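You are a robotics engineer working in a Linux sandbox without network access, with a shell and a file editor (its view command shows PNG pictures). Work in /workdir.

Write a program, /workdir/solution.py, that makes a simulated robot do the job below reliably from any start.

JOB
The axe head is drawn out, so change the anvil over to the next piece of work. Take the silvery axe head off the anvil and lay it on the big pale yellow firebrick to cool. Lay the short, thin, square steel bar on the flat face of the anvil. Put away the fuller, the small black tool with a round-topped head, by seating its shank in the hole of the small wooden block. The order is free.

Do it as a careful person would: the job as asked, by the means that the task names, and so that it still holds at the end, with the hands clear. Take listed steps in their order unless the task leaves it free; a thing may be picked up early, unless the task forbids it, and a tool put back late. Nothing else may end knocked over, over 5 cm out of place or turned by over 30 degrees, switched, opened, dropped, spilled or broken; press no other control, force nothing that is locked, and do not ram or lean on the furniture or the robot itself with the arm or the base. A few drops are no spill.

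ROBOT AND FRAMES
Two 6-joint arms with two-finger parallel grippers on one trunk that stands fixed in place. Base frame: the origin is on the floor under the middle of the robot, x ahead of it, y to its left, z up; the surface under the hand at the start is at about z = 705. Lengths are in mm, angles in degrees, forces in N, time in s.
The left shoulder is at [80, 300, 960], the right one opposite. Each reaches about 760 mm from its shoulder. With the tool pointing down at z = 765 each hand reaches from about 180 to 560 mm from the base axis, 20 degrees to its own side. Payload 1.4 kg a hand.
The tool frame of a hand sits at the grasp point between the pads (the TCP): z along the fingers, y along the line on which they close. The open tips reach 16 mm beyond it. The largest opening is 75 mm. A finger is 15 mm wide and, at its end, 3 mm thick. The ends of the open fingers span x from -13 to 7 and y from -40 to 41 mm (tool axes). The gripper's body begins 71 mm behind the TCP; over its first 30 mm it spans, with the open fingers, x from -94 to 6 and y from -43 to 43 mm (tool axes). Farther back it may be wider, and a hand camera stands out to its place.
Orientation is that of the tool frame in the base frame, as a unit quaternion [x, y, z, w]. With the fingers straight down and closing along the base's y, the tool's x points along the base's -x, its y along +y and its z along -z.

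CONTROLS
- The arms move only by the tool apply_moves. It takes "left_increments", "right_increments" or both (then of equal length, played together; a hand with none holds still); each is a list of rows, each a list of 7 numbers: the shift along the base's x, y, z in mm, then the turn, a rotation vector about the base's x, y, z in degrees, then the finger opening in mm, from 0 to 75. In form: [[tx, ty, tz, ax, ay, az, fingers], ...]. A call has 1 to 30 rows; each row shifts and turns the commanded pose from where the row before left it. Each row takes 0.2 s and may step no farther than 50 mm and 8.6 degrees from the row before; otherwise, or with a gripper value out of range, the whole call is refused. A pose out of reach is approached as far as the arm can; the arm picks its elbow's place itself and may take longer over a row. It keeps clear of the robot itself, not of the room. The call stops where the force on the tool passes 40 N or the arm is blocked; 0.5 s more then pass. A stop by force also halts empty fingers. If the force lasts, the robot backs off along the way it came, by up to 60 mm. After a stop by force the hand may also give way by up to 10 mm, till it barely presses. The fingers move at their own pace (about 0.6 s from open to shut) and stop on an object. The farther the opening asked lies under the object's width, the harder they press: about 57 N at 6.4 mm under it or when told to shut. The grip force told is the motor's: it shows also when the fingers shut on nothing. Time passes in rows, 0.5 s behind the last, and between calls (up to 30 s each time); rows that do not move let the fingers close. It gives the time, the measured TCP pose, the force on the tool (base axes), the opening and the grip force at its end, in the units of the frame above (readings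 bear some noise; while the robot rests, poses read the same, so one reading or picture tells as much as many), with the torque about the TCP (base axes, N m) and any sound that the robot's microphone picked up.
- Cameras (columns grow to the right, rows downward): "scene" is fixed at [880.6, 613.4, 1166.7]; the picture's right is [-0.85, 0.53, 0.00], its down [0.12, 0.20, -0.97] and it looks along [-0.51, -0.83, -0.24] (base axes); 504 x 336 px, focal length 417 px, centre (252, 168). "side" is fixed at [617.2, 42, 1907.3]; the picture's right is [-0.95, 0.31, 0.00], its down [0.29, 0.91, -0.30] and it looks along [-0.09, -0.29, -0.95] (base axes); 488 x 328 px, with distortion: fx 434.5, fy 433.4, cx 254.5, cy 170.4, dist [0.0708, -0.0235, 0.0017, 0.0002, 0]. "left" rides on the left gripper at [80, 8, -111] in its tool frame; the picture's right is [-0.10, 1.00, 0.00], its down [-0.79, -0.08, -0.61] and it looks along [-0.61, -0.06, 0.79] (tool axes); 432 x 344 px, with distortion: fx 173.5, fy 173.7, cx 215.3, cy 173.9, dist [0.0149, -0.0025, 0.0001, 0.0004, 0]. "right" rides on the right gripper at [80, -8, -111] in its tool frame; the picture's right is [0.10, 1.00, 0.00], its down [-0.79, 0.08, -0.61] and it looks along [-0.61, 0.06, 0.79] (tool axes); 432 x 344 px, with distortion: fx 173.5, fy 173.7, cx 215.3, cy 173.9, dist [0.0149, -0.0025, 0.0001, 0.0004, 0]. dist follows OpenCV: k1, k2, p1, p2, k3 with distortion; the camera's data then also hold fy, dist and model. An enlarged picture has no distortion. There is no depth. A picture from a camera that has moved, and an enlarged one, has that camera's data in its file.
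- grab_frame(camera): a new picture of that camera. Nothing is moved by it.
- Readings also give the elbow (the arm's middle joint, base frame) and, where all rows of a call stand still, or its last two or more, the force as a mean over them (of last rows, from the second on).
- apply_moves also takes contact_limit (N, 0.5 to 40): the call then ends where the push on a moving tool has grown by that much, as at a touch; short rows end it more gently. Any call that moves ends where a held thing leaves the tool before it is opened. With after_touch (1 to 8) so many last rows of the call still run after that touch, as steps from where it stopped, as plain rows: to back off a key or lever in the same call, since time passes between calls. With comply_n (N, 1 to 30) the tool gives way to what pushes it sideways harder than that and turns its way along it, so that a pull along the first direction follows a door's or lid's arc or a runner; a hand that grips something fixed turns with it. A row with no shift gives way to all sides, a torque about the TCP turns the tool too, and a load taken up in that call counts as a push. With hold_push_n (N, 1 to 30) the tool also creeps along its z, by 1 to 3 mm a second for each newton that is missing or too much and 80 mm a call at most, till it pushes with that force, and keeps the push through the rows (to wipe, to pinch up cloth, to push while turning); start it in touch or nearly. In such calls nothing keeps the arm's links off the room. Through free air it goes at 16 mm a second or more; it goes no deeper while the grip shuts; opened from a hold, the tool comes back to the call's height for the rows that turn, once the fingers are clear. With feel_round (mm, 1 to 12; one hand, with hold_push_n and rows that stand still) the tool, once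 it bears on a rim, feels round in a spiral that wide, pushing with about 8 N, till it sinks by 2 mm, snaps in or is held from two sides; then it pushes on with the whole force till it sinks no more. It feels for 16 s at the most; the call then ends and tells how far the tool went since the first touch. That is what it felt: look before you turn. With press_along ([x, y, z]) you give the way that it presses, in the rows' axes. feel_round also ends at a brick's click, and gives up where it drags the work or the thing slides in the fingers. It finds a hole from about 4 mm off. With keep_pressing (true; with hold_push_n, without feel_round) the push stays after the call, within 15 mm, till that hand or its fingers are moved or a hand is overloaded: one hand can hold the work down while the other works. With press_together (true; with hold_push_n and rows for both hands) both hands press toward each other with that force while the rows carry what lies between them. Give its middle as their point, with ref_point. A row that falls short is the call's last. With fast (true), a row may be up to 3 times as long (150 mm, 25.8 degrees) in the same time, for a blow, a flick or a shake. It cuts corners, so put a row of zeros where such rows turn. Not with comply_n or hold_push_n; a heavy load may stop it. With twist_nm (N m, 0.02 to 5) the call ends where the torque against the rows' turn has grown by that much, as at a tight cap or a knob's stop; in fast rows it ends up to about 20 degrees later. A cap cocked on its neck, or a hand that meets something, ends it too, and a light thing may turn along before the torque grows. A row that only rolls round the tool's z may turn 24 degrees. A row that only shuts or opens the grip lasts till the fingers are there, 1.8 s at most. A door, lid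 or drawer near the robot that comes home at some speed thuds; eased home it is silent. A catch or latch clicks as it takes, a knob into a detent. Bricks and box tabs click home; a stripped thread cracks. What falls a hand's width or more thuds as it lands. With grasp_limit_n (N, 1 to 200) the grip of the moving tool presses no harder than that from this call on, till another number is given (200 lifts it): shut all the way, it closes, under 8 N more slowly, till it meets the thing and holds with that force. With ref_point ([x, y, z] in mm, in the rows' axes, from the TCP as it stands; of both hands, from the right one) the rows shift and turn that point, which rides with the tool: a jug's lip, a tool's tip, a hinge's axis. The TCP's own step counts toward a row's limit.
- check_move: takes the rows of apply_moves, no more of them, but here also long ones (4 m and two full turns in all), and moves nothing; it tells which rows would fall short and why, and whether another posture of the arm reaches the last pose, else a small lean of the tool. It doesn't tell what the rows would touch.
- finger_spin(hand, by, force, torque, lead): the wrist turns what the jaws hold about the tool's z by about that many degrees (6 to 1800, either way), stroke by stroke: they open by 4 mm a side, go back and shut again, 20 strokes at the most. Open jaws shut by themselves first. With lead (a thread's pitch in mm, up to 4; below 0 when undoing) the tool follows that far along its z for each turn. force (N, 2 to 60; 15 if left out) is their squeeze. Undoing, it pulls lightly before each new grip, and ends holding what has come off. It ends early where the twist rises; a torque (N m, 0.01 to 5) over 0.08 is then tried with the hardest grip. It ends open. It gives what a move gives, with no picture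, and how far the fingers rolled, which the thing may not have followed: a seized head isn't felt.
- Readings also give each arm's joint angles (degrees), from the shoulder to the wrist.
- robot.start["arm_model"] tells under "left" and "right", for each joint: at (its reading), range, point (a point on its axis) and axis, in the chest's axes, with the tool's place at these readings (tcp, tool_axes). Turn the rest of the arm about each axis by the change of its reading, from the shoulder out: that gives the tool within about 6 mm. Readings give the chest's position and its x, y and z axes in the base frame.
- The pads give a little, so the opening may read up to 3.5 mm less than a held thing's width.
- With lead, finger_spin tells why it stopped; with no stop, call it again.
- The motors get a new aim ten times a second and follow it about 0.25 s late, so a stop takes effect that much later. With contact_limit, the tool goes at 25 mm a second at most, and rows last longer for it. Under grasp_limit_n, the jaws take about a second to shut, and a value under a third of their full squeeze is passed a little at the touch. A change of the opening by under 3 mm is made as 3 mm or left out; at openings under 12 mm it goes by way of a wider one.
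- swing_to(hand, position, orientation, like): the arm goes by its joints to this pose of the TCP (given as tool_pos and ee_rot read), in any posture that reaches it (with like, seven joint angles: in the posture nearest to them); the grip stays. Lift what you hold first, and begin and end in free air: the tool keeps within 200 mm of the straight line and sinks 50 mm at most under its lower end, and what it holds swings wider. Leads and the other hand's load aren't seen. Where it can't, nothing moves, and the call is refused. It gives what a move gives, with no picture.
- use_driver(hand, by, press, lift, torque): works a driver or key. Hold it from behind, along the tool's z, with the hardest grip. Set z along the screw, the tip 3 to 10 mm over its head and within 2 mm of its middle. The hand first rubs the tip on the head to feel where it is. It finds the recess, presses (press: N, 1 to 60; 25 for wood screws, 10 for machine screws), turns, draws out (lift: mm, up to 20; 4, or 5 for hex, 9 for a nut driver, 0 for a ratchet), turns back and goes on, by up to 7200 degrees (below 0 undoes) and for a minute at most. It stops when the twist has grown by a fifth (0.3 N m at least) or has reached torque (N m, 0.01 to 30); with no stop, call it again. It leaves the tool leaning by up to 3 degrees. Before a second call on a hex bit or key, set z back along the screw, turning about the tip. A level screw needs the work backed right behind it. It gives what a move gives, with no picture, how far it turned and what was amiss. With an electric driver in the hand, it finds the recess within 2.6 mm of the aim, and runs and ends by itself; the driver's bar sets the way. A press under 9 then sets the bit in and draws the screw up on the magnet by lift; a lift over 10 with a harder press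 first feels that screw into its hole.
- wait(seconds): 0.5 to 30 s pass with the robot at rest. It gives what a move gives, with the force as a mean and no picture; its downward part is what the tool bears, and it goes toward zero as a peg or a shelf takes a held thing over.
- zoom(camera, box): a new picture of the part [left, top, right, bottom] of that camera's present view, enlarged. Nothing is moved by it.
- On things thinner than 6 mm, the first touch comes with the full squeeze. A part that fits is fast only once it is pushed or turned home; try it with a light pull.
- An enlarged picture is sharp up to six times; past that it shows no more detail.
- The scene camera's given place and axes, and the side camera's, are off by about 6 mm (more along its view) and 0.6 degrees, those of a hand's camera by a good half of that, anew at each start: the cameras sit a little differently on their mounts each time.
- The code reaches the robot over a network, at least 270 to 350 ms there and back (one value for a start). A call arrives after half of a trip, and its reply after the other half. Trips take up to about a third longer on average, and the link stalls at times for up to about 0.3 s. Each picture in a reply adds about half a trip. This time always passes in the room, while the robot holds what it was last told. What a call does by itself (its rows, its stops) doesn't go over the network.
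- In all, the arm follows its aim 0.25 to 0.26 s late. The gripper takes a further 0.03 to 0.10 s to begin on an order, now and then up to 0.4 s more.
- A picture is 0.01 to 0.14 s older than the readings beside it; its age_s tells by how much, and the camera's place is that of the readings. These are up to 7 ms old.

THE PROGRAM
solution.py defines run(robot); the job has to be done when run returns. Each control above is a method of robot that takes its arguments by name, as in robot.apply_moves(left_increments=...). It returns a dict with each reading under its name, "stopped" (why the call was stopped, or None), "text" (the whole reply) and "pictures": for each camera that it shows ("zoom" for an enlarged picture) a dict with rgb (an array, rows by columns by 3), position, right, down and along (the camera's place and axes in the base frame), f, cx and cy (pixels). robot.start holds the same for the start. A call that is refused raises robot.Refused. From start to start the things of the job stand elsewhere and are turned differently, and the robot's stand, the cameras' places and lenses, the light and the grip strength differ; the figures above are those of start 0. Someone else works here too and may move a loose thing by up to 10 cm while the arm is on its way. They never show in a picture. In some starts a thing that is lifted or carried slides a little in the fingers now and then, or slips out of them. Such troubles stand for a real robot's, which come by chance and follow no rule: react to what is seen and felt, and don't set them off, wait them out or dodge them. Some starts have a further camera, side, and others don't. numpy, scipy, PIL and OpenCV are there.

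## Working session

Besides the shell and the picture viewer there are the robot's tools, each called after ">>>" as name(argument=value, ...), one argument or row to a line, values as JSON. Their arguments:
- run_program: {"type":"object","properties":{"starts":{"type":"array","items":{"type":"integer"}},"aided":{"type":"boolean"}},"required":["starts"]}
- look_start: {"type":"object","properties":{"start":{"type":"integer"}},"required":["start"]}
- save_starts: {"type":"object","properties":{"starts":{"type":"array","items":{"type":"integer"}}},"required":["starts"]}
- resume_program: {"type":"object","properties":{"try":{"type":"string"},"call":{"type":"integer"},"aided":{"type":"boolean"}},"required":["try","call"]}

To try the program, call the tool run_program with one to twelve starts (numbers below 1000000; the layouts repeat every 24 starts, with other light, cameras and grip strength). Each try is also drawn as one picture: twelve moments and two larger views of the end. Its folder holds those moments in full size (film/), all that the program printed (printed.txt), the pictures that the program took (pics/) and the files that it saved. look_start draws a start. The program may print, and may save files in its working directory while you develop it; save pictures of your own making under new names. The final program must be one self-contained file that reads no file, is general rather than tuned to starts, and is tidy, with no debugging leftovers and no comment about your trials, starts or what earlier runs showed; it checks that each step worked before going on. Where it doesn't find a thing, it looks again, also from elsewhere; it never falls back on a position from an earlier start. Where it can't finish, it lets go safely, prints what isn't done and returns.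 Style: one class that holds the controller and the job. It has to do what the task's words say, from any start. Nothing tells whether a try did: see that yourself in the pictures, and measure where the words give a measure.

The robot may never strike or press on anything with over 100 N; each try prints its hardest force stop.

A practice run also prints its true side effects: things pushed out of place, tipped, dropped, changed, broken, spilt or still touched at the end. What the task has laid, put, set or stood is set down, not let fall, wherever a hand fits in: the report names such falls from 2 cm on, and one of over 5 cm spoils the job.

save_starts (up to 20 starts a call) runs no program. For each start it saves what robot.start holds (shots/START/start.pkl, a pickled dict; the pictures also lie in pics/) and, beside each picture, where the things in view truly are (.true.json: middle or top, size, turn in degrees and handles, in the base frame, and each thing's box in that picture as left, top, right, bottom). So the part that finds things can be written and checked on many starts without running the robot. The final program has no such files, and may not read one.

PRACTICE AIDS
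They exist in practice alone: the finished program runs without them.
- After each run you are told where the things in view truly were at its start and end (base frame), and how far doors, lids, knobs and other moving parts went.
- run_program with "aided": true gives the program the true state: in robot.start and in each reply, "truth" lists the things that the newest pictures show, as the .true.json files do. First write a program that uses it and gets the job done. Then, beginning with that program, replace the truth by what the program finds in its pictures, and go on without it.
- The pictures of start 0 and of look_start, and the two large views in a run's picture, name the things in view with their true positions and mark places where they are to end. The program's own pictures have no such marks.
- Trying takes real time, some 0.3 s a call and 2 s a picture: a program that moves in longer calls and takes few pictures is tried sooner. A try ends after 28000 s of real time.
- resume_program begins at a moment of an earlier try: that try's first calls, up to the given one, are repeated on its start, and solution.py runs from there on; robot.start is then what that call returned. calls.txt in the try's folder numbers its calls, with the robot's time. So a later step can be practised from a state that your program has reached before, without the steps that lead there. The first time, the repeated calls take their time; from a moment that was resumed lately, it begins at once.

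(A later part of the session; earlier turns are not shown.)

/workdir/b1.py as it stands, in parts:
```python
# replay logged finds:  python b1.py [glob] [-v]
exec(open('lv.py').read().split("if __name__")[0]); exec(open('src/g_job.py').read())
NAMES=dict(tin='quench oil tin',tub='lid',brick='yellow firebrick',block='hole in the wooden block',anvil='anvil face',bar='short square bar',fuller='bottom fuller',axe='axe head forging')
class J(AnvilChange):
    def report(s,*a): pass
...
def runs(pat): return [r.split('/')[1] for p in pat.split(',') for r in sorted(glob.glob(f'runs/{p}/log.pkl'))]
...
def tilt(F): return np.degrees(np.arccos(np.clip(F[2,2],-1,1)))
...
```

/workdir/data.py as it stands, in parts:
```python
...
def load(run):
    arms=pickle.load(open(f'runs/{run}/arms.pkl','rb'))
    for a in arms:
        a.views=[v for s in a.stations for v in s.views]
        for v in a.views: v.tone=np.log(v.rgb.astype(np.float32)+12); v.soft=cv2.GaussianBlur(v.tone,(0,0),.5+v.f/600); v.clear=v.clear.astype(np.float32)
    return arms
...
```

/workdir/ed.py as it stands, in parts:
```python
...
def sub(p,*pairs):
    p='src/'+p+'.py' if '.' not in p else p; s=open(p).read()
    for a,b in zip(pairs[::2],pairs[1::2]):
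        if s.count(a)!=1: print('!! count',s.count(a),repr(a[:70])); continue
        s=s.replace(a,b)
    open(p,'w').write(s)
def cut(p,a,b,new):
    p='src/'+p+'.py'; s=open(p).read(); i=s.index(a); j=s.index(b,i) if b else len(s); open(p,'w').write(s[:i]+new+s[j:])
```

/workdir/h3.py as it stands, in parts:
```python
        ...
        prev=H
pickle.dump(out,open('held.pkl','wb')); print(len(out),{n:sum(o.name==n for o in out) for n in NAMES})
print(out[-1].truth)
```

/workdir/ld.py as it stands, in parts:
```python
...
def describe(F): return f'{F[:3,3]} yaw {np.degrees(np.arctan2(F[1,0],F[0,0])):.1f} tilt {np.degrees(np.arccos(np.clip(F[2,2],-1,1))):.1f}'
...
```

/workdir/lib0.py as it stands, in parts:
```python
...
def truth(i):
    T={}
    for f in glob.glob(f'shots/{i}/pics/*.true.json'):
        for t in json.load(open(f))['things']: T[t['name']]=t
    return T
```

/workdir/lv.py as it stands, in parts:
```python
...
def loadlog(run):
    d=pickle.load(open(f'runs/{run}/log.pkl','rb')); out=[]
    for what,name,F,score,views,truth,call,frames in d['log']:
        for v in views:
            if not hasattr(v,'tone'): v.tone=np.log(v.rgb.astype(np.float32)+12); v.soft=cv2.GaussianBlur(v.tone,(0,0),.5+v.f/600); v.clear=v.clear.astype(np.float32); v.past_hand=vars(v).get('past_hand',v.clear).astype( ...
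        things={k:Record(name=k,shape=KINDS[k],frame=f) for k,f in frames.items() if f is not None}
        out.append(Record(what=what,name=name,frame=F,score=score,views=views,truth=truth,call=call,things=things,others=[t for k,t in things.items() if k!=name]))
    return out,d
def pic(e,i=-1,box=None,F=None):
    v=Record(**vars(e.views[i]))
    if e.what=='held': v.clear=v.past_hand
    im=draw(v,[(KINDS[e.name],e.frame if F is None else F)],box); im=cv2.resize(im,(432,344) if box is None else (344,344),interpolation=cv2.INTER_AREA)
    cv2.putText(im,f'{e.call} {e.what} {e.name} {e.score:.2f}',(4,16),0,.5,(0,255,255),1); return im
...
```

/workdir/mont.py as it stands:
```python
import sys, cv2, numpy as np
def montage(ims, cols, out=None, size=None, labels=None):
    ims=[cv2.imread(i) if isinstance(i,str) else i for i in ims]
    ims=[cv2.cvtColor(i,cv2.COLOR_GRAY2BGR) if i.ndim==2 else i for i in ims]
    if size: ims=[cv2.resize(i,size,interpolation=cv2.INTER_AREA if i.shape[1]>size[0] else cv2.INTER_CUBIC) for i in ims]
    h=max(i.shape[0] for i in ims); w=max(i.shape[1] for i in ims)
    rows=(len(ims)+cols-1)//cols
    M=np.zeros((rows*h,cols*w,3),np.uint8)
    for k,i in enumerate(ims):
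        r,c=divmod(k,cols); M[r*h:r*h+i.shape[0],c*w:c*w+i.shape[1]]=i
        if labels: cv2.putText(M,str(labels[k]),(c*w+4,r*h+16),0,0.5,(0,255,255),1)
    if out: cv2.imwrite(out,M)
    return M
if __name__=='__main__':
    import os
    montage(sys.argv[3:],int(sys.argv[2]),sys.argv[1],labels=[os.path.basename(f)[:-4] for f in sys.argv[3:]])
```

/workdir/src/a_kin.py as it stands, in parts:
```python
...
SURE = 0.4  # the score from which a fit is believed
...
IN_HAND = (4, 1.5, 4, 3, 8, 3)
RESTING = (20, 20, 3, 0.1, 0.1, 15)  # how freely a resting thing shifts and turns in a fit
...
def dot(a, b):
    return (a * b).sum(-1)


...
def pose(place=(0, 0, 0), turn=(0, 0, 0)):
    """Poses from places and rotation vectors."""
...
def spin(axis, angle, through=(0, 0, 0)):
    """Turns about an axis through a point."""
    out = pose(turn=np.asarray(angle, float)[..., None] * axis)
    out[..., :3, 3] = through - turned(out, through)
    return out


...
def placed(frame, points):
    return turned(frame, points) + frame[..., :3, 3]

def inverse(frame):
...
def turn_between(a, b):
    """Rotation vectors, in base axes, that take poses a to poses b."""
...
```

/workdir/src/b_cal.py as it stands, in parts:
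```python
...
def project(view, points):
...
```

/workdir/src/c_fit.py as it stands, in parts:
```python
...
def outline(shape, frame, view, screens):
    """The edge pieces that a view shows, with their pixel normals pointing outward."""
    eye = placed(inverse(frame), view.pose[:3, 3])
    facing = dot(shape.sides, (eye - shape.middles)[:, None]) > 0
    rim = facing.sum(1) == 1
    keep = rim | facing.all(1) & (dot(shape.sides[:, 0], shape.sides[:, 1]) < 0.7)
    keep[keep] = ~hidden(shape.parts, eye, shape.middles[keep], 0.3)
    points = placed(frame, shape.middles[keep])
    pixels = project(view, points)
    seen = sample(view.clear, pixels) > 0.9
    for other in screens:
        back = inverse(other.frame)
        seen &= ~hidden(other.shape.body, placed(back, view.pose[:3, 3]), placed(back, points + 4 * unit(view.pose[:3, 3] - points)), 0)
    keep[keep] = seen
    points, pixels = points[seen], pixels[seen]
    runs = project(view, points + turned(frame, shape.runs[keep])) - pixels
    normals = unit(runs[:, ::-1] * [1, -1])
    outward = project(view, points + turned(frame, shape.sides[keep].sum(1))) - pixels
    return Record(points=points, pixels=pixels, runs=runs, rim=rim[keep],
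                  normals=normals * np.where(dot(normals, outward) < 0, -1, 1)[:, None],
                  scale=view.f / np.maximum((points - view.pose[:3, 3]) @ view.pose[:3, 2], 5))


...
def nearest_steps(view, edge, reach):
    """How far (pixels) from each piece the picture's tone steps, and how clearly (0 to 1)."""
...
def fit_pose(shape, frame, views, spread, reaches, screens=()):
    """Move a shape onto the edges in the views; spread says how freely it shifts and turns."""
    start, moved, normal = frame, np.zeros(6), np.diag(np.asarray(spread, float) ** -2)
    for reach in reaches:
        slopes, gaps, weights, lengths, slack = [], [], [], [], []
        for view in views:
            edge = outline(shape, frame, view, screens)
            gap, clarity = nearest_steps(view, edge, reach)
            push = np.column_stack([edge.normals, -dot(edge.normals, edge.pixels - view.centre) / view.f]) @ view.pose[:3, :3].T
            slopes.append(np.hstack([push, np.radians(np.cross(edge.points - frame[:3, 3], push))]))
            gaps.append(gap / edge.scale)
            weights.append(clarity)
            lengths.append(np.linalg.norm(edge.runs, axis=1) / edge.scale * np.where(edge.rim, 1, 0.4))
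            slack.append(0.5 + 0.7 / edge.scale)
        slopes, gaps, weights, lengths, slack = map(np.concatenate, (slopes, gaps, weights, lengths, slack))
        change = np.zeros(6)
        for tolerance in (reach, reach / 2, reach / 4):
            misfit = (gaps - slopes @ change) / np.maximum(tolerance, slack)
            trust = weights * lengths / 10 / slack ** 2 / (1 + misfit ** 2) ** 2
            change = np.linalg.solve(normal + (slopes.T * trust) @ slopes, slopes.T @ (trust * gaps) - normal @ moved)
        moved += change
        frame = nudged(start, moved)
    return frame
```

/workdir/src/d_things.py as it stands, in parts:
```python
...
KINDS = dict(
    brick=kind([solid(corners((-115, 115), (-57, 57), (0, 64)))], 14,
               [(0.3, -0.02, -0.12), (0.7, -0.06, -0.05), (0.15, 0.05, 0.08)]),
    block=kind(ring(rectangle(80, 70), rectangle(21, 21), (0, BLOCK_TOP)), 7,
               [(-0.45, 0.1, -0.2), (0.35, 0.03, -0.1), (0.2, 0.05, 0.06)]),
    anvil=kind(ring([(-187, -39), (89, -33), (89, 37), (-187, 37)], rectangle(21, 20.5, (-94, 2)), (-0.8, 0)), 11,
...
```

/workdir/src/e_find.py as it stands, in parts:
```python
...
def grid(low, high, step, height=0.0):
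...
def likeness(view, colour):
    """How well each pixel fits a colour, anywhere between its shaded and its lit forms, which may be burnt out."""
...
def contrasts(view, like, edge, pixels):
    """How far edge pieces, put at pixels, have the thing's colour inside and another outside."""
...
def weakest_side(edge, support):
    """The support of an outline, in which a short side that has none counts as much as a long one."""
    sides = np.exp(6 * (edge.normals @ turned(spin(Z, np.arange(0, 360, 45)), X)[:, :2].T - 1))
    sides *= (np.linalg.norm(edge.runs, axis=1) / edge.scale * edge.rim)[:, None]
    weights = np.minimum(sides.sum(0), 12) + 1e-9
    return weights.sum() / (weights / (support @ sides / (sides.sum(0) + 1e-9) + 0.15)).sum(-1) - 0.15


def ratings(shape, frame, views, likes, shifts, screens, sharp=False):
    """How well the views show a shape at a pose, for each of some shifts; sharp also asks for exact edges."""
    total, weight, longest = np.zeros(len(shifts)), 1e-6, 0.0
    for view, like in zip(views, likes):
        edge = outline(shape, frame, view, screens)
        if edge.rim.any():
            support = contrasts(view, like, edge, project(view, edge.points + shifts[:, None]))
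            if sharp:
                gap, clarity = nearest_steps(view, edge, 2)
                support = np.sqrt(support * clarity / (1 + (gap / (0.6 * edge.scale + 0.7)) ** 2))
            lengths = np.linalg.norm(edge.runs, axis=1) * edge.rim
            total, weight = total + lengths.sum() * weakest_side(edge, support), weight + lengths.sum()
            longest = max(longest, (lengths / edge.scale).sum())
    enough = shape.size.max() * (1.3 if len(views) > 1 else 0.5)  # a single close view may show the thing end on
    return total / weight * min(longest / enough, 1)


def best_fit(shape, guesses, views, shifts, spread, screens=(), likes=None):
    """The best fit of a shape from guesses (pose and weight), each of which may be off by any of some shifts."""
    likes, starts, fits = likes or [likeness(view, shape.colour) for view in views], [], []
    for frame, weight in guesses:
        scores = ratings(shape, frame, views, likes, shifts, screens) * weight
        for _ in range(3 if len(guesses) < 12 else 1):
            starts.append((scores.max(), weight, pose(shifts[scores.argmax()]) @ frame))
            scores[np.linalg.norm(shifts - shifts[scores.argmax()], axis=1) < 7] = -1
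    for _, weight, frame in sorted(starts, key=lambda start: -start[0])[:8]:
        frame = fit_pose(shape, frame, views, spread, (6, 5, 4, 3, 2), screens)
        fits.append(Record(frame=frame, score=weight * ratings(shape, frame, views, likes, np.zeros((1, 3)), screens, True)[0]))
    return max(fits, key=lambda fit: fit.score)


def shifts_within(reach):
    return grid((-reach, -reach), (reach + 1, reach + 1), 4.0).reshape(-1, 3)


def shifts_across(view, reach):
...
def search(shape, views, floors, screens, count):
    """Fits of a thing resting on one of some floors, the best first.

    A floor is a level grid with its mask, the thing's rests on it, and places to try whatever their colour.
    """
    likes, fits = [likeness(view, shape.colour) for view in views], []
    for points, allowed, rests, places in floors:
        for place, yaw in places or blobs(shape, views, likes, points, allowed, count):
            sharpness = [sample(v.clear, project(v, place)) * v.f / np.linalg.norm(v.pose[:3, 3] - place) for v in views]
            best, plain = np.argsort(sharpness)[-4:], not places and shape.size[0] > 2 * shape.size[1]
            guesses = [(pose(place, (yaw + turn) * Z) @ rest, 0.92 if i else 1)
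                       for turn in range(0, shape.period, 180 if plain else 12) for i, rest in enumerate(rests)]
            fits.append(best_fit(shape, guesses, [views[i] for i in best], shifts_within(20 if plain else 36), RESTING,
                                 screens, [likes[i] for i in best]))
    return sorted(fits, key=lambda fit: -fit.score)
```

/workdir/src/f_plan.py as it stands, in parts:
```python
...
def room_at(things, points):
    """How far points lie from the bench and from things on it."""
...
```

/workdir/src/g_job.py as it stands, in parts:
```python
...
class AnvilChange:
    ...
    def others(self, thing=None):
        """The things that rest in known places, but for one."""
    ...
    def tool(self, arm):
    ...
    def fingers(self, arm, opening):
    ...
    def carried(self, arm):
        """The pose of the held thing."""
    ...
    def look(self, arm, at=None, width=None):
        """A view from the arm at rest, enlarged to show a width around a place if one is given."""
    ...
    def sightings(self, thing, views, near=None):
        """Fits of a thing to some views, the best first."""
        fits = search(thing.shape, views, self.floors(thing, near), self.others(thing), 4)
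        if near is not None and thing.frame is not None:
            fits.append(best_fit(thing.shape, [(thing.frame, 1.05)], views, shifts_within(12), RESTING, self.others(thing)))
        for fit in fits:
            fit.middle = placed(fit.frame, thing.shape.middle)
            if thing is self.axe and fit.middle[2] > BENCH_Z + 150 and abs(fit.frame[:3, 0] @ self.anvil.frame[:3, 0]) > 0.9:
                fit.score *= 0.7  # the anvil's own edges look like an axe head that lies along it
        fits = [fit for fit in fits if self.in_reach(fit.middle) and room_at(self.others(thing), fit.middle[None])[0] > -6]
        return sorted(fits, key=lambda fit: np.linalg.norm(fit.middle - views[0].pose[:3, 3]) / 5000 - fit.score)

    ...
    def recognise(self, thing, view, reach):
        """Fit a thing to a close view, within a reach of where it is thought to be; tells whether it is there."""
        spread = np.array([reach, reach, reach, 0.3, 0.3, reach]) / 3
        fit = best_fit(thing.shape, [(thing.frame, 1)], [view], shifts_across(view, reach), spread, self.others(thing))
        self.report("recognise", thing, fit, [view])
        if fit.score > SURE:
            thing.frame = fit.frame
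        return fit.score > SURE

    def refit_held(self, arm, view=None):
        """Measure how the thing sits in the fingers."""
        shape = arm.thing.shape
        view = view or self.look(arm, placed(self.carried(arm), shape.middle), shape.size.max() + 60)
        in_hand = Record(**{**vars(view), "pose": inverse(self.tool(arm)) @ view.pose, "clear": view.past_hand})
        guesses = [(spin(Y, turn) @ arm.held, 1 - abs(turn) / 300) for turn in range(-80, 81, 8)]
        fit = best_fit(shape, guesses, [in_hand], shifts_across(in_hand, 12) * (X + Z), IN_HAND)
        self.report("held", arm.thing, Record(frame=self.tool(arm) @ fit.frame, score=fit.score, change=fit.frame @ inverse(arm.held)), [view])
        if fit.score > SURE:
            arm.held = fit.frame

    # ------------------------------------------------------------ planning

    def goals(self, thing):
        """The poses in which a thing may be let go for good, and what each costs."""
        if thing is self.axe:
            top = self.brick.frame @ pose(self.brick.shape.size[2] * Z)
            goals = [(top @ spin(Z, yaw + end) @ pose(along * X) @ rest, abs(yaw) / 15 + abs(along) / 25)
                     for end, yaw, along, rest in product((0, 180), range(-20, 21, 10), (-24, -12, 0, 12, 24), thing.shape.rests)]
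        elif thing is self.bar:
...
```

```bash
cd /workdir; cat > e1.py <<'EOF'
from ed import *
sub('src/c_fit.py','''    return Record(points=points, pixels=pixels, runs=runs, rim=rim[keep],
                  normals=normals * np.where(dot(normals, outward) < 0, -1, 1)[:, None],
                  scale=view.f / np.maximum((points - view.pose[:3, 3]) @ view.pose[:3, 2], 5))
''','''    scale = view.f / np.maximum((points - view.pose[:3, 3]) @ view.pose[:3, 2], 5)
    return Record(points=points, pixels=pixels, runs=runs, rim=rim[keep], scale=scale, lengths=np.linalg.norm(runs, axis=1) / scale,
                  normals=normals * np.where(dot(normals, outward) < 0, -1, 1)[:, None])
''','lengths.append(np.linalg.norm(edge.runs, axis=1) / edge.scale * np.where','lengths.append(edge.lengths * np.where')
sub('src/e_find.py','sides *= (np.linalg.norm(edge.runs, axis=1) / edge.scale * edge.rim)[:, None]','sides *= (edge.lengths * edge.rim)[:, None]',
'''            lengths = np.linalg.norm(edge.runs, axis=1) * edge.rim
            total, weight = total + lengths.sum() * weakest_side(edge, support), weight + lengths.sum()
            longest = max(longest, (lengths / edge.scale).sum())
''','''            pixels = (edge.lengths * edge.scale) @ edge.rim
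            total, weight = total + pixels * weakest_side(edge, support), weight + pixels
            longest = max(longest, edge.lengths @ edge.rim)
''')
cut('src/e_find.py','def best_fit(','def shifts_within','''def fits_from(shape, guesses, views, shifts, spread, screens, likes=None, count=8):
    """Fits of a shape, the best first, from guesses (pose and weight) that may each be off by any of some shifts."""
    likes, starts, fits = likes or [likeness(view, shape.colour) for view in views], [], []
    for frame, weight in guesses:
        scores = ratings(shape, frame, views, likes, shifts, screens) * weight
        for _ in range(int(np.clip(4 * count / len(guesses), 1, 3))):
            starts.append((scores.max(), weight, pose(shifts[scores.argmax()]) @ frame))
            scores[np.linalg.norm(shifts - shifts[scores.argmax()], axis=1) < 7] = -1
    for _, weight, frame in sorted(starts, key=lambda start: -start[0])[:count]:
        frame = fit_pose(shape, frame, views, spread, (6, 5, 4, 3, 2), screens)
        fits.append(Record(frame=frame, score=weight * ratings(shape, frame, views, likes, np.zeros((1, 3)), screens, True)[0]))
    return sorted(fits, key=lambda fit: -fit.score)


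def fit_in_hand(shape, held, view, screens):
    """How a thing sits in the fingers, all in the tool's frame; the more it has slid, the more outline has to show it."""
    guesses, best, most = [(spin(Y, turn) @ held, 1) for turn in range(-80, 81, 8)], held, 0
    for fit in fits_from(shape, guesses, [view], shifts_across(view, 12) * (X + Z), IN_HAND, screens, count=40):
        edge, slide = outline(shape, fit.frame, view, screens), fit.frame @ inverse(held)
        moved = np.linalg.norm(turn_between(held, fit.frame)) + 3 * np.linalg.norm(slide[:3, 3])
        evidence = (fit.score - 0.35) * (edge.lengths @ edge.rim) - 15 * np.log1p(moved / 15)
        if fit.score > SURE and evidence > most:
            best, most = fit.frame, evidence
    return best


''')
sub('src/e_find.py','''fits.append(best_fit(shape, guesses, [views[i] for i in best], shifts_within(20 if plain else 36), RESTING,
                                 screens, [likes[i] for i in best]))''','''fits += fits_from(shape, guesses, [views[i] for i in best], shifts_within(20 if plain else 36), RESTING,
                              screens, [likes[i] for i in best])[:1]''')
sub('src/g_job.py','fits.append(best_fit(thing.shape, [(thing.frame, 1.05)], views, shifts_within(12), RESTING, self.others(thing)))','fits += fits_from(thing.shape, [(thing.frame, 1.05)], views, shifts_within(12), RESTING, self.others(thing))[:1]',
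'fit = best_fit(thing.shape, [(thing.frame, 1)], [view], shifts_across(view, reach), spread, self.others(thing))','fit = fits_from(thing.shape, [(thing.frame, 1)], [view], shifts_across(view, reach), spread, self.others(thing))[0]')
cut('src/g_job.py','    def refit_held','    # ------------------------------------------------------------ planning','''    def refit_held(self, arm, view=None):
        """Measure how the thing sits in the fingers."""
        shape, back = arm.thing.shape, inverse(self.tool(arm))
        view = view or self.look(arm, placed(self.carried(arm), shape.middle), shape.size.max() + 60)
        in_hand = Record(**{**vars(view), "pose": back @ view.pose, "clear": view.past_hand})
        before = arm.held  # DEV
        arm.held = fit_in_hand(shape, arm.held, in_hand, [Record(shape=t.shape, frame=back @ t.frame) for t in self.others()])
        self.report("held", arm.thing, Record(frame=self.carried(arm), score=0, change=arm.held @ inverse(before)), [view])

''')
EOF
cat ed.py; python e1.py; cat > h10.py <<'EOF'
exec(open('ld.py').read())
H=pickle.load(open('held.pkl','rb')); runs=sorted({o.run for o in H}); E={}
for o in H:
    if runs.index(o.run)%2!=int(sys.argv[1]): continue
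    v=o.view; v.tone=np.log(v.rgb.astype(np.float32)+12); v.soft=cv2.GaussianBlur(v.tone,(0,0),.5+v.f/600); v.clear=v.clear.astype(np.float32)
    if o.prior is None: held=o.nominal
    t=time.process_time(); sh=KINDS[o.name]; held=fit_in_hand(sh,held,v,[Record(shape=KINDS[k],frame=f) for k,f in o.screens]); W=o.tool@held; t=time.process_time()-t
    o.view=None
    if not o.truth: continue
    tl=np.degrees(np.arccos(np.clip(W[2,2],-1,1))); d=placed(W,sh.middle)-o.truth['centre']; E.setdefault(o.name,[]).append([abs(tl-o.truth['tilt']),np.linalg.norm(d),t])
    if abs(tl-o.truth['tilt'])>6 or np.linalg.norm(d)>13: print(o.run,o.call,o.name,f"{tl:.0f}/{o.truth['tilt']}",d)
for k,e in E.items(): print(k,len(e),np.mean(e,0))
EOF
(OMP_NUM_THREADS=1 python h10.py 0 & OMP_NUM_THREADS=1 python h10.py 1; wait)
```

```text
import sys
def sub(p,*pairs):
    p='src/'+p+'.py' if '.' not in p else p; s=open(p).read()
    for a,b in zip(pairs[::2],pairs[1::2]):
        if s.count(a)!=1: print('!! count',s.count(a),repr(a[:70])); continue
        s=s.replace(a,b)
    open(p,'w').write(s)
def cut(p,a,b,new):
    p='src/'+p+'.py'; s=open(p).read(); i=s.index(a); j=s.index(b,i) if b else len(s); open(p,'w').write(s[:i]+new+s[j:])Traceback (most recent call last):
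  File "/workdir/e1.py", line 17, in <module>
    cut('src/e_find.py','def best_fit(','def shifts_within','''def fits_from(shape, guesses, views, shifts, spread, screens, likes=None, count=8):
    ~~~^^^^^^^^^^^^^^^^^^^^^^^^^^^^^^^^^^^^^^^^^^^^^^^^^^^^^^^^^^^^^^^^^^^^^^^^^^^^^^^^^^^^^^^^^^^^^^^^^^^^^^^^^^^^^^^^^^^^^^^^^^^^^^^^^^^^^^^^^^^
        """Fits of a shape, the best first, from guesses (pose and weight) that may each be off by any of some shifts."""
        ^^^^^^^^^^^^^^^^^^^^^^^^^^^^^^^^^^^^^^^^^^^^^^^^^^^^^^^^^^^^^^^^^^^^^^^^^^^^^^^^^^^^^^^^^^^^^^^^^^^^^^^^^^^^^^^^^
    ...<23 lines>...
    
    
    ''')
    ^^^^
  File "/workdir/ed.py", line 9, in cut
    p='src/'+p+'.py'; s=open(p).read(); i=s.index(a); j=s.index(b,i) if b else len(s); open(p,'w').write(s[:i]+new+s[j:])
                        ~~~~^^^
FileNotFoundError: [Errno 2] No such file or directory: 'src/src/e_find.py.py'
Traceback (most recent call last):
  File "/workdir/h10.py", line 7, in <module>
    t=time.process_time(); sh=KINDS[o.name]; held=fit_in_hand(sh,held,v,[Record(shape=KINDS[k],frame=f) for k,f in o.screens]); W=o.tool@held; t=time.process_time()-t
                                                  ^^^^^^^^^^^
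NameError: name 'fit_in_hand' is not defined
Traceback (most recent call last):
  File "/workdir/h10.py", line 7, in <module>
    t=time.process_time(); sh=KINDS[o.name]; held=fit_in_hand(sh,held,v,[Record(shape=KINDS[k],frame=f) for k,f in o.screens]); W=o.tool@held; t=time.process_time()-t
                                                  ^^^^^^^^^^^
NameError: name 'fit_in_hand' is not defined
```

```bash
cd /workdir; sed -i "s|    p='src/'+p+'.py'; s=open(p).read(); i=|    p='src/'+p+'.py' if '.' not in p else p; s=open(p).read(); i=|" ed.py; python e1.py; (OMP_NUM_THREADS=1 python h10.py 0 & OMP_NUM_THREADS=1 python h10.py 1; wait)
```

```text
!! count 0 '    return Record(points=points, pixels=pixels, runs=runs, rim=rim[kee'
!! count 0 'lengths.append(np.linalg.norm(edge.runs, axis=1) / edge.scale * np.whe'
!! count 0 'sides *= (np.linalg.norm(edge.runs, axis=1) / edge.scale * edge.rim)[:'
!! count 0 '            lengths = np.linalg.norm(edge.runs, axis=1) * edge.rim\n   '
012_start13 28 axe 7/1 [10.78  0.71 -9.18]
012_start13 77 fuller 11/1 [-0.99  0.9  -6.4 ]
012_start13 82 fuller 7/1 [-3.14 -1.21 -3.44]
012_start13 85 fuller 10/1 [-2.66 -0.68 -4.72]
012_start2 28 axe 8/1 [ 6.31  5.26 -9.71]
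012_start2 33 axe 2/8 [ 1.94  7.87 -7.5 ]
013_start14 35 axe 4/5 [ 7.36 10.26  7.17]
013_start14 125 fuller 10/3 [-1.84 -0.73 -1.36]
013_start14 128 fuller 12/1 [-3.06 -0.23  0.09]
fuller 66 [1.53 3.49 0.55]
axe 14 [2.82 7.76 0.5 ]
bar 12 [1.07 6.26 0.53]
012_start14 275 fuller 7/0 [ 11.98 -18.86  54.38]
013_start2 28 axe 6/1 [ 9.53  7.61 -5.89]
013_start2 90 bar 4/11 [4.4  0.94 4.49]
015_start3 144 fuller 8/1 [ 0.22 -0.77 -5.24]
015_start6 28 axe 8/2 [ 1.5   3.11 -5.04]
016_start8 336 fuller 110/121 [-0.55  7.39  3.3 ]
016_start8 472 fuller 56/49 [ 2.36  1.28 -4.85]
016_start8 517 fuller 40/33 [ 0.58 -0.5  -2.18]
016_start8 520 fuller 49/34 [-3.08 -4.13  4.11]
016_start8 523 fuller 51/35 [-2.91 -3.14  2.3 ]
016_start8 528 fuller 53/38 [-2.68 -2.76  2.48]
axe 15 [2.24 7.62 0.52]
fuller 167 [1.18 4.73 0.51]
bar 24 [1.44 7.38 0.52]
```

```bash
cd /workdir; cat g1.py; python - <<'EOF'
import pickle
exec(open('ld.py').read())
d=pickle.load(open('runs/016_start8/log.pkl','rb'))
for i in (217,237,515,518):
    n,k,r=d['calls'][i-1]; t=r['text']; print(i,n,t[:520].replace('\n',' | ')); print()
EOF
python g1.py 016_start8 214-221 285-291 512-522
```

```text
exec(open('lv.py').read().split("if __name__")[0])
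d=pickle.load(open(f'runs/{sys.argv[1]}/log.pkl','rb'))
for i,(n,k,r) in enumerate(d['calls'],1):
    if any(a<=i<=b for a,b in [map(int,s.split('-')) for s in sys.argv[2:]]) and 'time_s' in r:
        h=[x[:-11] for x in k if x.endswith('increments')]; h=h[0] if h else last; last=h
        print(i,n[:5],h,len(k.get(h+'_increments',[])),r['time_s'],np.array(r[h+'_tool_pos']),'gap',r[h+'_finger_gap'],'grip',r[h+'_gripper_force'],'F',np.array(r[h+'_contact_force']),(r['stopped'] or '')[:70],r.get('sound',''))
217 apply_moves time_s: 654.8 | left_tool_pos: [662.7, 4.4, 821.3] | left_ee_rot: [0.142, 0.887, -0.096, 0.43] | left_contact_force: [-1.5, -0.1, -0.6] | left_wrist_torque: [0.01, 0.03, -0.02] | left_finger_gap: 0.0 | left_gripper_force: 37.5 | left_joint angles: [26.7, 67.2, 0.0, 50.2, 10.6, 93.9, 6.6] | left_elbow: [295.0, 182.1, 1062.9] | right_tool_pos: [353.2, -373.1, 1058.2] | right_ee_rot: [0.131, 0.988, -0.019, 0.075] | right_contact_force: [-0.1, 0.1, 0.6] | right_wrist_torque: [0.0, 0.03, -0.03] | right_finger_gap: 74.9 | right_gripper_force: 0.1 | r

237 apply_moves time_s: 740.7 | left_tool_pos: [640.3, 16.9, 757.5] | left_ee_rot: [0.154, 0.9, -0.093, 0.398] | left_contact_force: [1.6, -0.2, -2.7] | left_wrist_torque: [-0.1, -0.13, 0.05] | left_finger_gap: 43.7 | left_gripper_force: 51.5 | left_joint angles: [26.3, 68.9, 0.0, 59.4, 3.5, 92.6, 5.7] | left_elbow: [299.1, 182.0, 1054.9] | right_tool_pos: [352.9, -373.3, 1058.0] | right_ee_rot: [0.131, 0.988, -0.019, 0.075] | right_contact_force: [0.1, 0.4, -0.3] | right_wrist_torque: [-0.02, -0.02, -0.01] | right_finger_gap: 74.9 | right_gripper_force: 0.1

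515 apply_moves time_s: 1868.2 | left_tool_pos: [352.7, 385.7, 1055.9] | left_ee_rot: [-0.125, 0.982, 0.01, 0.142] | left_contact_force: [0.1, 0.2, 0.7] | left_wrist_torque: [0.01, 0.06, 0.02] | left_finger_gap: 74.9 | left_gripper_force: 0.0 | left_joint angles: [-16.9, 4.3, 0.0, 82.0, 77.5, 88.3, -2.2] | left_elbow: [97.9, 311.1, 1223.0] | right_tool_pos: [457.7, -387.3, 826.1] | right_ee_rot: [-0.351, 0.879, -0.195, -0.256] | right_contact_force: [-1.3, -0.6, -4.2] | right_wrist_torque: [0.07, -0.06, 0.02] | right_finger_gap: 43.7 | right_gripper_force: 5

518 apply_moves time_s: 1871.8 | left_tool_pos: [352.8, 385.7, 1055.9] | left_ee_rot: [-0.125, 0.982, 0.01, 0.142] | left_contact_force: [-0.2, -0.6, -0.1] | left_wrist_torque: [-0.05, 0.02, 0.0] | left_finger_gap: 74.9 | left_gripper_force: 0.0 | left_joint angles: [-16.9, 4.3, 0.0, 82.0, 77.5, 88.3, -2.2] | left_elbow: [97.9, 311.1, 1223.0] | right_tool_pos: [454.2, -390.0, 826.8] | right_ee_rot: [-0.352, 0.876, -0.199, -0.263] | right_contact_force: [6.2, 1.1, -6.6] | right_wrist_torque: [0.13, -0.06, -0.07] | right_finger_gap: 43.7 | right_gripper_force:

215 apply left 4 649.2 [645.4  12.9 748.8] gap 43.7 grip 53.3 F [ 1.7 -2.1 -0.5]  
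216 apply left 7 651.5 [647.   12.4 752.9] gap 43.7 grip 52.8 F [-5.3  2.1 -4.3]  
217 apply left 12 654.8 [662.7   4.4 821.3] gap 0.0 grip 37.5 F [-1.5 -0.1 -0.6] stopped in row 12 (left hand): the held thing left the tool; the comma 
218 wait left 0 656.7 [662.8   4.3 821.5] gap 0.0 grip 37.4 F [ 1.  -0.4  0. ]  
219 apply left 3 658.1 [663.5   4.1 824.1] gap 0.0 grip 37.5 F [-5.8  3.3 -0.5]  
220 apply left 4 660.1 [664.    3.6 823.1] gap 74.6 grip 0.0 F [-3.7  0.9 -0.6]  
221 apply left 29 666.8 [630.5  16.3 891.1] gap 74.6 grip 0.1 F [ 7.  -2.9 -0.8]  
285 apply left 15 943.0 [429.2 -36.1 768.4] gap 43.7 grip 52.8 F [ 0.5  0.3 -7.2]  
287 apply left 26 947.0 [409.8 -53.5 796.8] gap 0.0 grip 41.2 F [0.5 0.  0.1] stopped in row 10 (left hand): the held thing left the tool; the comma 
288 wait left 0 948.8 [409.8 -53.5 796.8] gap 0.0 grip 40.7 F [-0.2  0.9  0.1]  
289 apply left 3 950.2 [409.8 -53.6 796.8] gap 0.0 grip 40.5 F [-0.2  0.7 -0.5]  
290 apply left 4 952.4 [409.7 -53.8 796.9] gap 74.9 grip 0.0 F [ 1.  -0.4 -0.7]  
291 apply left 22 957.7 [394.4 -35.7 874. ] gap 74.9 grip 0.0 F [ 2.1 -2.  -1.4]  
512 apply right 30 1859.9 [ 465.9 -386.5  822.7] gap 43.7 grip 52.7 F [ 4.5  0.3 -5.4]  
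513 apply right 7 1862.2 [ 466.2 -386.   822.7] gap 43.7 grip 53.2 F [-2.3 -0.2 -4. ]  
514 apply right 21 1867.2 [ 457.7 -387.3  826.1] gap 43.7 grip 52.8 F [-1.5 -0.1 -3.6]  
515 apply right 23 1868.2 [ 457.7 -387.3  826.1] gap 43.7 grip 52.2 F [-1.3 -0.6 -4.2]  
516 wait right 0 1870.0 [ 457.8 -387.3  826.1] gap 43.7 grip 52.8 F [-1.5  0.5 -4.1]  
518 apply right 18 1871.8 [ 454.2 -390.   826.8] gap 43.7 grip 52.8 F [ 6.2  1.1 -6.6]  
519 wait right 0 1873.6 [ 454.2 -390.   826.8] gap 43.7 grip 52.7 F [ 5.9  0.3 -6.4]  
521 apply right 18 1875.4 [ 454.6 -393.6  837.3] gap 43.7 grip 52.3 F [12.2  1.7 -6.7]  
522 wait right 0 1877.2 [ 454.6 -393.3  837.1] gap 43.7 grip 52.5 F [ 6.5  0.4 -5.7]  
```

```bash
cd /workdir; (OMP_NUM_THREADS=1 python b1.py '015_*,016_*' bar > o_bar.txt 2>&1; cp pics/a.png pics/bar.png) & (OMP_NUM_THREADS=1 python b1.py '013_*,016_start8' fuller > o_ful.txt 2>&1; cp pics/a.png pics/ful.png); wait; cat o_bar.txt o_ful.txt; sed -n 262,275p src/g_job.py
```

```text
015_start1 14 survey bar good 0.38 bad 0.32 [-3.25 -3.03  0.85] tilt 0/0
015_start3 14 survey bar good 0.37 bad 0.31 [-3.25 -0.01 -3.39] tilt 0/0
015_start4 14 survey bar good 0.39 bad 0.32 [-4.08  0.53  0.21] tilt 0/0
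015_start6 14 survey bar good 0.39 bad 0.30 [-2.1   1.52 -0.19] tilt 0/0
016_start3 14 survey bar good 0.31 bad 0.36 [-340.44 -216.56    0.31] tilt 0/0
016_start5 14 survey bar good 0.37 bad 0.34 [-7.38 -1.44  0.29] tilt 0/0
016_start7 14 survey bar good 0.32 bad 0.31 [-3.6   2.6  -0.15] tilt 0/0
016_start8 111 find bar good 0.43 bad 0.19 [-4.97  1.21 -1.76] tilt 0/0
016_start8 115 find bar good 0.41 bad 0.28 [-5.23  1.33 -1.26] tilt 0/0
016_start8 147 find bar good 0.41 bad 0.27 [-4.93  1.32 -1.93] tilt 0/0
016_start8 157 find bar good 0.43 bad 0.18 [-4.92  1.23 -2.07] tilt 0/0
('survey', 'bar') 8 good [0.31 0.32 0.37] bad [0.32 0.34 0.36]
('find', 'bar') 29 good [0.41 0.43 0.56] bad [0.28 0.34 0.47]
013_start1 878 find fuller good 0.40 bad 0.25 [-3.26 -1.04  2.45] tilt 0/0
013_start1 915 find fuller good 0.41 bad 0.25 [-3.42 -1.59  2.35] tilt 0/0
016_start8 297 find fuller good 0.59 bad 0.51 [ 5.5  -1.2   1.77] tilt 90/90
016_start8 548 find fuller good 0.00 bad 0.38 [178.96  71.79 212.09] tilt 90/90
016_start8 584 find fuller good 0.00 bad 0.22 [ -78.11 -108.91   15.43] tilt 0/90
016_start8 594 find fuller good 0.00 bad 0.22 [ 35.35 -52.67  15.86] tilt 0/90
016_start8 610 find fuller good 0.00 bad 0.47 [179.24  73.27 211.7 ] tilt 90/90
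016_start8 648 find fuller good 0.00 bad 0.31 [ -74.88 -115.17   15.65] tilt 0/90
016_start8 652 find fuller good 0.00 bad 0.22 [ 34.79 -51.08  15.44] tilt 0/90
('survey', 'fuller') 4 good [0.54 0.57 0.63] bad [0.29 0.37 0.41]
('find', 'fuller') 39 good [0.   0.   0.68] bad [0.37 0.43 0.51]
                fit.score *= 0.7  # the anvil's own edges look like an axe head that lies along it
        fits = [fit for fit in fits if self.in_reach(fit.middle) and room_at(self.others(thing), fit.middle[None])[0] > -6]
        return sorted(fits, key=lambda fit: np.linalg.norm(fit.middle - views[0].pose[:3, 3]) / 5000 - fit.score)

    def guesses(self, thing, arms):
        """Places to look for a thing: where it was, then where the surveys show something like it."""
        if thing.frame is not None:
            yield middle_of(thing)
        for arm, afresh in product(arms, (False, True)):
            if afresh:
                self.survey(arm)
            if afresh or arm.survey and not thing.touched:
                yield from (fit.middle for fit in self.sightings(thing, arm.survey)[:3] if fit.score > 0.6 * SURE)
```

```bash
cd /workdir; cat > h11.py <<'EOF'
exec(open('b1.py').read().split("if __name__")[0].replace("exec(open('lv.py').read().split(\"","exec(open('lv.py').read().split('if __na'+'me__')[0]); exec(open('src/g_job.py').read())#")) if 0 else None
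src=open('b1.py').read(); exec(src[:src.rindex("if __name__")])
log,_=loadlog('016_start8'); ims=[]; seen=set()
for e in log:
    if e.what=='find' and e.name=='fuller' and e.call in(548,584,610,648) and e.call not in seen:
        seen.add(e.call); T=e.truth['bottom fuller']; c=np.array(T['centre']); print(e.call,T,e.things['block'].frame[:3,3])
        for v in e.views:
            im=np.uint8(255*(v.rgb[...,::-1]/255.)**.7).copy(); p=project(v,c); cv2.circle(im,tuple(np.int32(p).tolist()),45,(0,255,0),1); ims.append(im[::-1,::-1].copy()); print(v.pose[:3,3])
montage(ims,4,'pics/a.png')
EOF
python h11.py
```

```text
548 {'name': 'bottom fuller', 'centre': [520.0, -339.0, 725.0], 'size': [40.0, 44.0, 70.0], 'yaw': -137.0, 'tilt': 90, 'foot_top_z': [705.0, 745.0]} [ 459.45 -387.64  699.47]
[ 255.99 -422.47 1108.56]
[ 288.87 -357.07 1119.91]
584 {'name': 'bottom fuller', 'centre': [520.0, -339.0, 725.0], 'size': [40.0, 44.0, 70.0], 'yaw': -137.0, 'tilt': 90, 'foot_top_z': [705.0, 745.0]} [ 459.45 -387.64  699.47]
[ 355.44 -360.23 1063.13]
[ 367.24 -265.17 1070.77]
610 {'name': 'bottom fuller', 'centre': [520.0, -339.0, 725.0], 'size': [40.0, 44.0, 70.0], 'yaw': -137.0, 'tilt': 90, 'foot_top_z': [705.0, 745.0]} [ 459.45 -387.64  699.47]
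[ 256.05 -419.41 1108.14]
[ 287.3  -357.66 1119.29]
648 {'name': 'bottom fuller', 'centre': [520.0, -339.0, 725.0], 'size': [40.0, 44.0, 70.0], 'yaw': -137.0, 'tilt': 90, 'foot_top_z': [705.0, 745.0]} [ 459.45 -387.64  699.47]
[ 354.39 -356.98 1062.02]
[ 368.68 -264.02 1070.44]
```

View /workdir/pics/a.png

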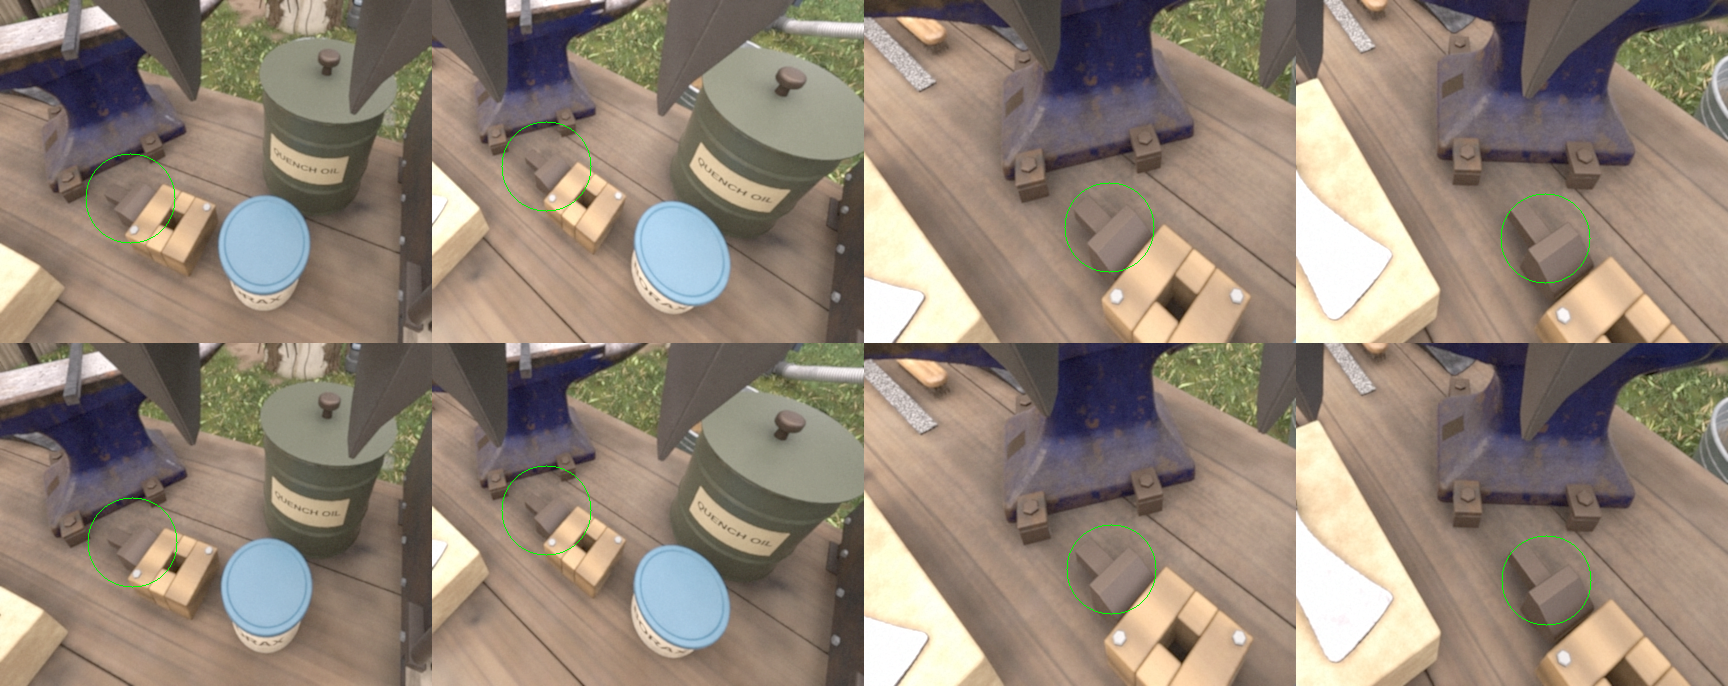

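```bash
cd /workdir; for f in runs/*/lines.txt; do n=$(grep -c 'held thing left' $f); g=$(grep -c ' grasp ' $f); echo -n "$(basename $(dirname $f)):$n/$g "; done; echo; cat > h11.py <<'EOF'
src=open('b1.py').read(); exec(src[:src.rindex("if __name__")])
log,_=loadlog('016_start8'); ims=[]; seen=set()
for e in log:
    if e.what=='find' and e.name=='fuller' and e.call in(548,584,610,648) and e.call not in seen:
        seen.add(e.call); T=e.truth['bottom fuller']; c=np.array(T['centre']); sh=KINDS['fuller']; t=time.time()
        pl=grid(c-[100,110,0],c+[140,140,0],70,705).reshape(-1,3); pl=pl[room_at(e.others,pl+6*Z)>-20]
        f=search(sh,e.views,[(None,None,sh.rests,[(p,0) for p in pl])],e.others,4)
        print(e.call,len(pl),time.time()-t)
        for x in f[:4]: print('   ',f'{x.score:.2f}',placed(x.frame,sh.middle)-c,f'{tilt(x.frame):.0f}')
        for x in f[:2]: e.score=x.score; ims.append(pic(e,-1,1.8,x.frame))
montage(ims,4,'pics/a.png')
EOF
python h11.py
```

```text
011_start13:1/3 011_start2:0/1 012_start13:0/2 012_start14:2/14 012_start2:0/2 013_start1:0/4 013_start14:0/4 013_start2:0/4 015_start1:0/3 015_start3:0/5 015_start4:0/3 015_start6:0/3 016_start3:0/3 016_start5:0/3 016_start7:0/3 016_start8:4/12 
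548 16 26.093737840652466
    0.35 [80.91 65.41 -1.07] 73
    0.27 [ 70.02 -44.26   2.79] 122
    0.27 [-115.83  -99.78    1.72] 90
    0.27 [48.13 64.32  3.67] 122
584 16 22.74668526649475
    0.36 [ -95.03 -102.96   -1.19] 73
    0.32 [-27.99 -19.8   -1.54] 73
    0.32 [ 98.89 -20.5   -1.62] 73
    0.27 [-16.31  -7.65  16.39] 0
610 16 27.323460340499878
    0.29 [47.95 64.47  3.81] 122
    0.29 [48.1  64.65  3.69] 122
    0.28 [81.71 71.54 -1.12] 73
    0.27 [-115.91 -100.1     1.57] 90
648 16 23.94976782798767
    0.38 [ -94.5  -103.55   -1.21] 73
    0.33 [-28.27 -19.59  -1.25] 73
    0.31 [ 98.94 -20.94  -1.29] 73
    0.27 [-16.47  -7.56  16.54] 0
```

View /workdir/pics/a.png

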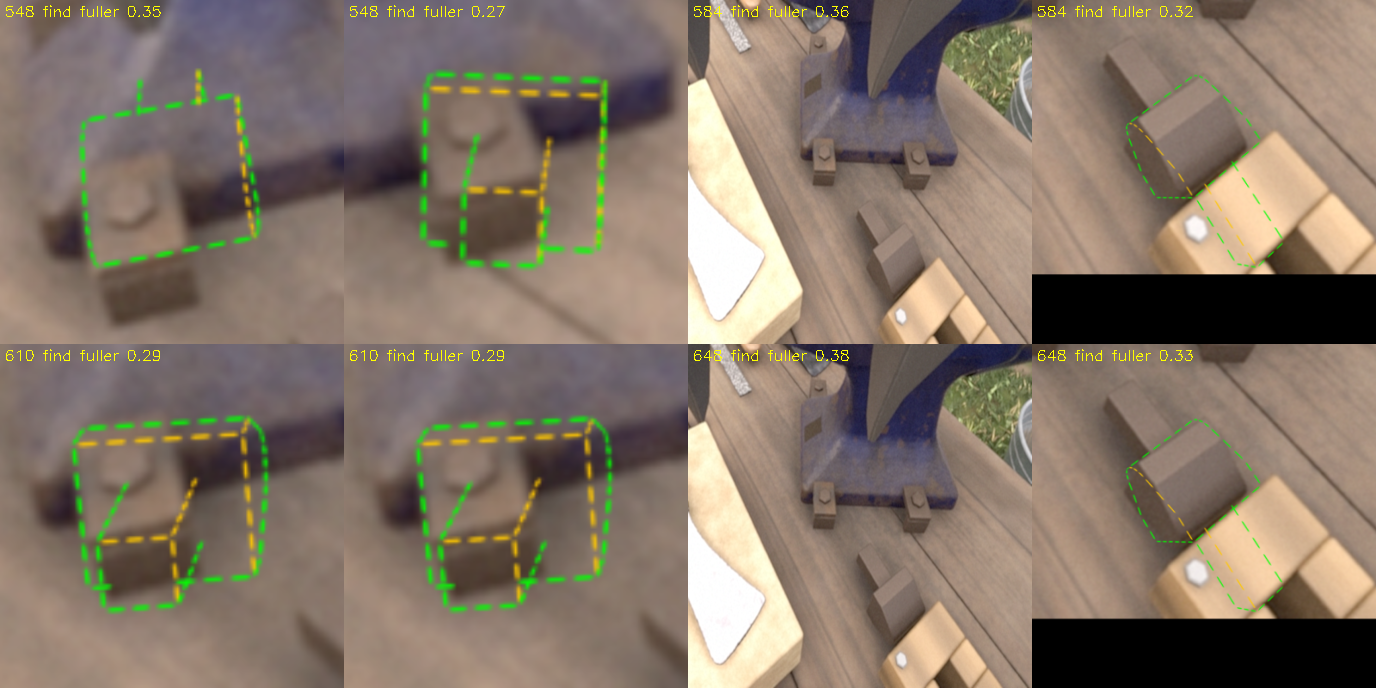

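```bash
cd /workdir; cat > h11.py <<'EOF'
src=open('b1.py').read(); exec(src[:src.rindex("if __name__")])
log,_=loadlog('016_start8'); ims=[]; seen=set()
for e in log:
    if e.what=='find' and e.name=='fuller' and e.call in(548,584,297) and e.call not in seen:
        seen.add(e.call); T=e.truth['bottom fuller']; c=np.array(T['centre']); sh=KINDS['fuller']; t=time.time()
        g=[(pose([c[0],c[1],705],y*Z)@sh.rests[2],1) for y in range(0,360,12)]
        f=fits_from(sh,g,e.views,shifts_within(8),RESTING,e.others,count=30)
        for x in f[:4]: print(e.call,'   ',f'{x.score:.2f}',placed(x.frame,sh.middle)-c,describe(x.frame), room_at(e.others,placed(x.frame,sh.corners)).min())
        x=f[0]; e.score=x.score; ims+=[pic(e,i,1.8,x.frame) for i in(0,1)]
        for v in e.views:
            ed=outline(sh,x.frame,v,e.others); like=likeness(v,sh.colour); gap,cl=nearest_steps(v,ed,2)
            print('   contr',np.percentile(contrasts(v,like,ed,ed.pixels[None])[0][ed.rim],[10,50,90]),'clar',np.percentile(cl[ed.rim],[10,50,90]),'inner',np.percentile(cl[~ed.rim],[10,50,90]))
        ims.append(cv2.resize(cv2.cvtColor(np.uint8(255*like)[::-1,::-1],cv2.COLOR_GRAY2BGR),(432,344)))
montage(ims,3,'pics/a.png')
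EOF
python h11.py
```

```text
297     0.64 [ 5.46 -1.21  1.82] [389.2   24.47 726.81] yaw 41.1 tilt 90.0 1.8149600985149164
297     0.64 [ 5.5  -1.2   1.77] [389.2   24.46 726.77] yaw 41.1 tilt 90.0 1.7692859838748518
297     0.64 [ 5.5  -1.2   1.77] [389.21  24.46 726.77] yaw 41.1 tilt 90.0 1.7687405281429847
297     0.64 [ 5.51 -1.23  1.68] [389.21  24.43 726.68] yaw 41.1 tilt 90.0 1.6799413033083965
   contr [0.35 0.54 0.79] clar [0.88 0.96 0.99] inner [0.9  0.96 0.99]
   contr [0.37 0.56 0.81] clar [0.82 0.96 0.99] inner [0.85 0.97 0.98]
548     0.33 [-5.94 -0.25 -0.98] [ 540.2  -315.38  724.02] yaw -47.6 tilt 90.0 -3.7053893244587925
548     0.28 [-6.06 -1.33 -0.64] [ 541.78 -318.46  724.36] yaw -51.9 tilt 90.0 -5.748056777898617
548     0.26 [-3.38 -3.56 -0.27] [ 538.92 -315.07  724.73] yaw -39.1 tilt 90.0 -5.136110439554287
548     0.24 [-0.19 -2.59 -0.7 ] [ 541.22 -313.4   724.3 ] yaw -37.2 tilt 90.0 -2.768015568133549
   contr [0.15 0.35 0.47] clar [0.16 0.54 0.88] inner [0.72 0.87 0.92]
   contr [0.09 0.35 0.47] clar [0.16 0.71 0.9 ] inner [0.76 0.92 0.93]
584     0.39 [-4.15  0.87 -3.39] [ 542.02 -314.29  721.61] yaw -47.7 tilt 90.0 -3.393555654639613
584     0.39 [-4.13  0.87 -3.42] [ 542.01 -314.26  721.58] yaw -47.6 tilt 90.0 -3.4211052804228075
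584     0.39 [-4.13  0.84 -3.41] [ 542.09 -314.37  721.59] yaw -47.8 tilt 90.0 -3.4070272950687013
584     0.39 [-4.15  0.88 -3.41] [ 541.98 -314.24  721.6 ] yaw -47.6 tilt 90.0 -3.4058680393703753
   contr [0.13 0.35 0.47] clar [0.33 0.54 0.82] inner [0.7  0.92 0.93]
   contr [0.22 0.38 0.51] clar [0.24 0.55 0.89] inner [0.58 0.93 0.96]
```

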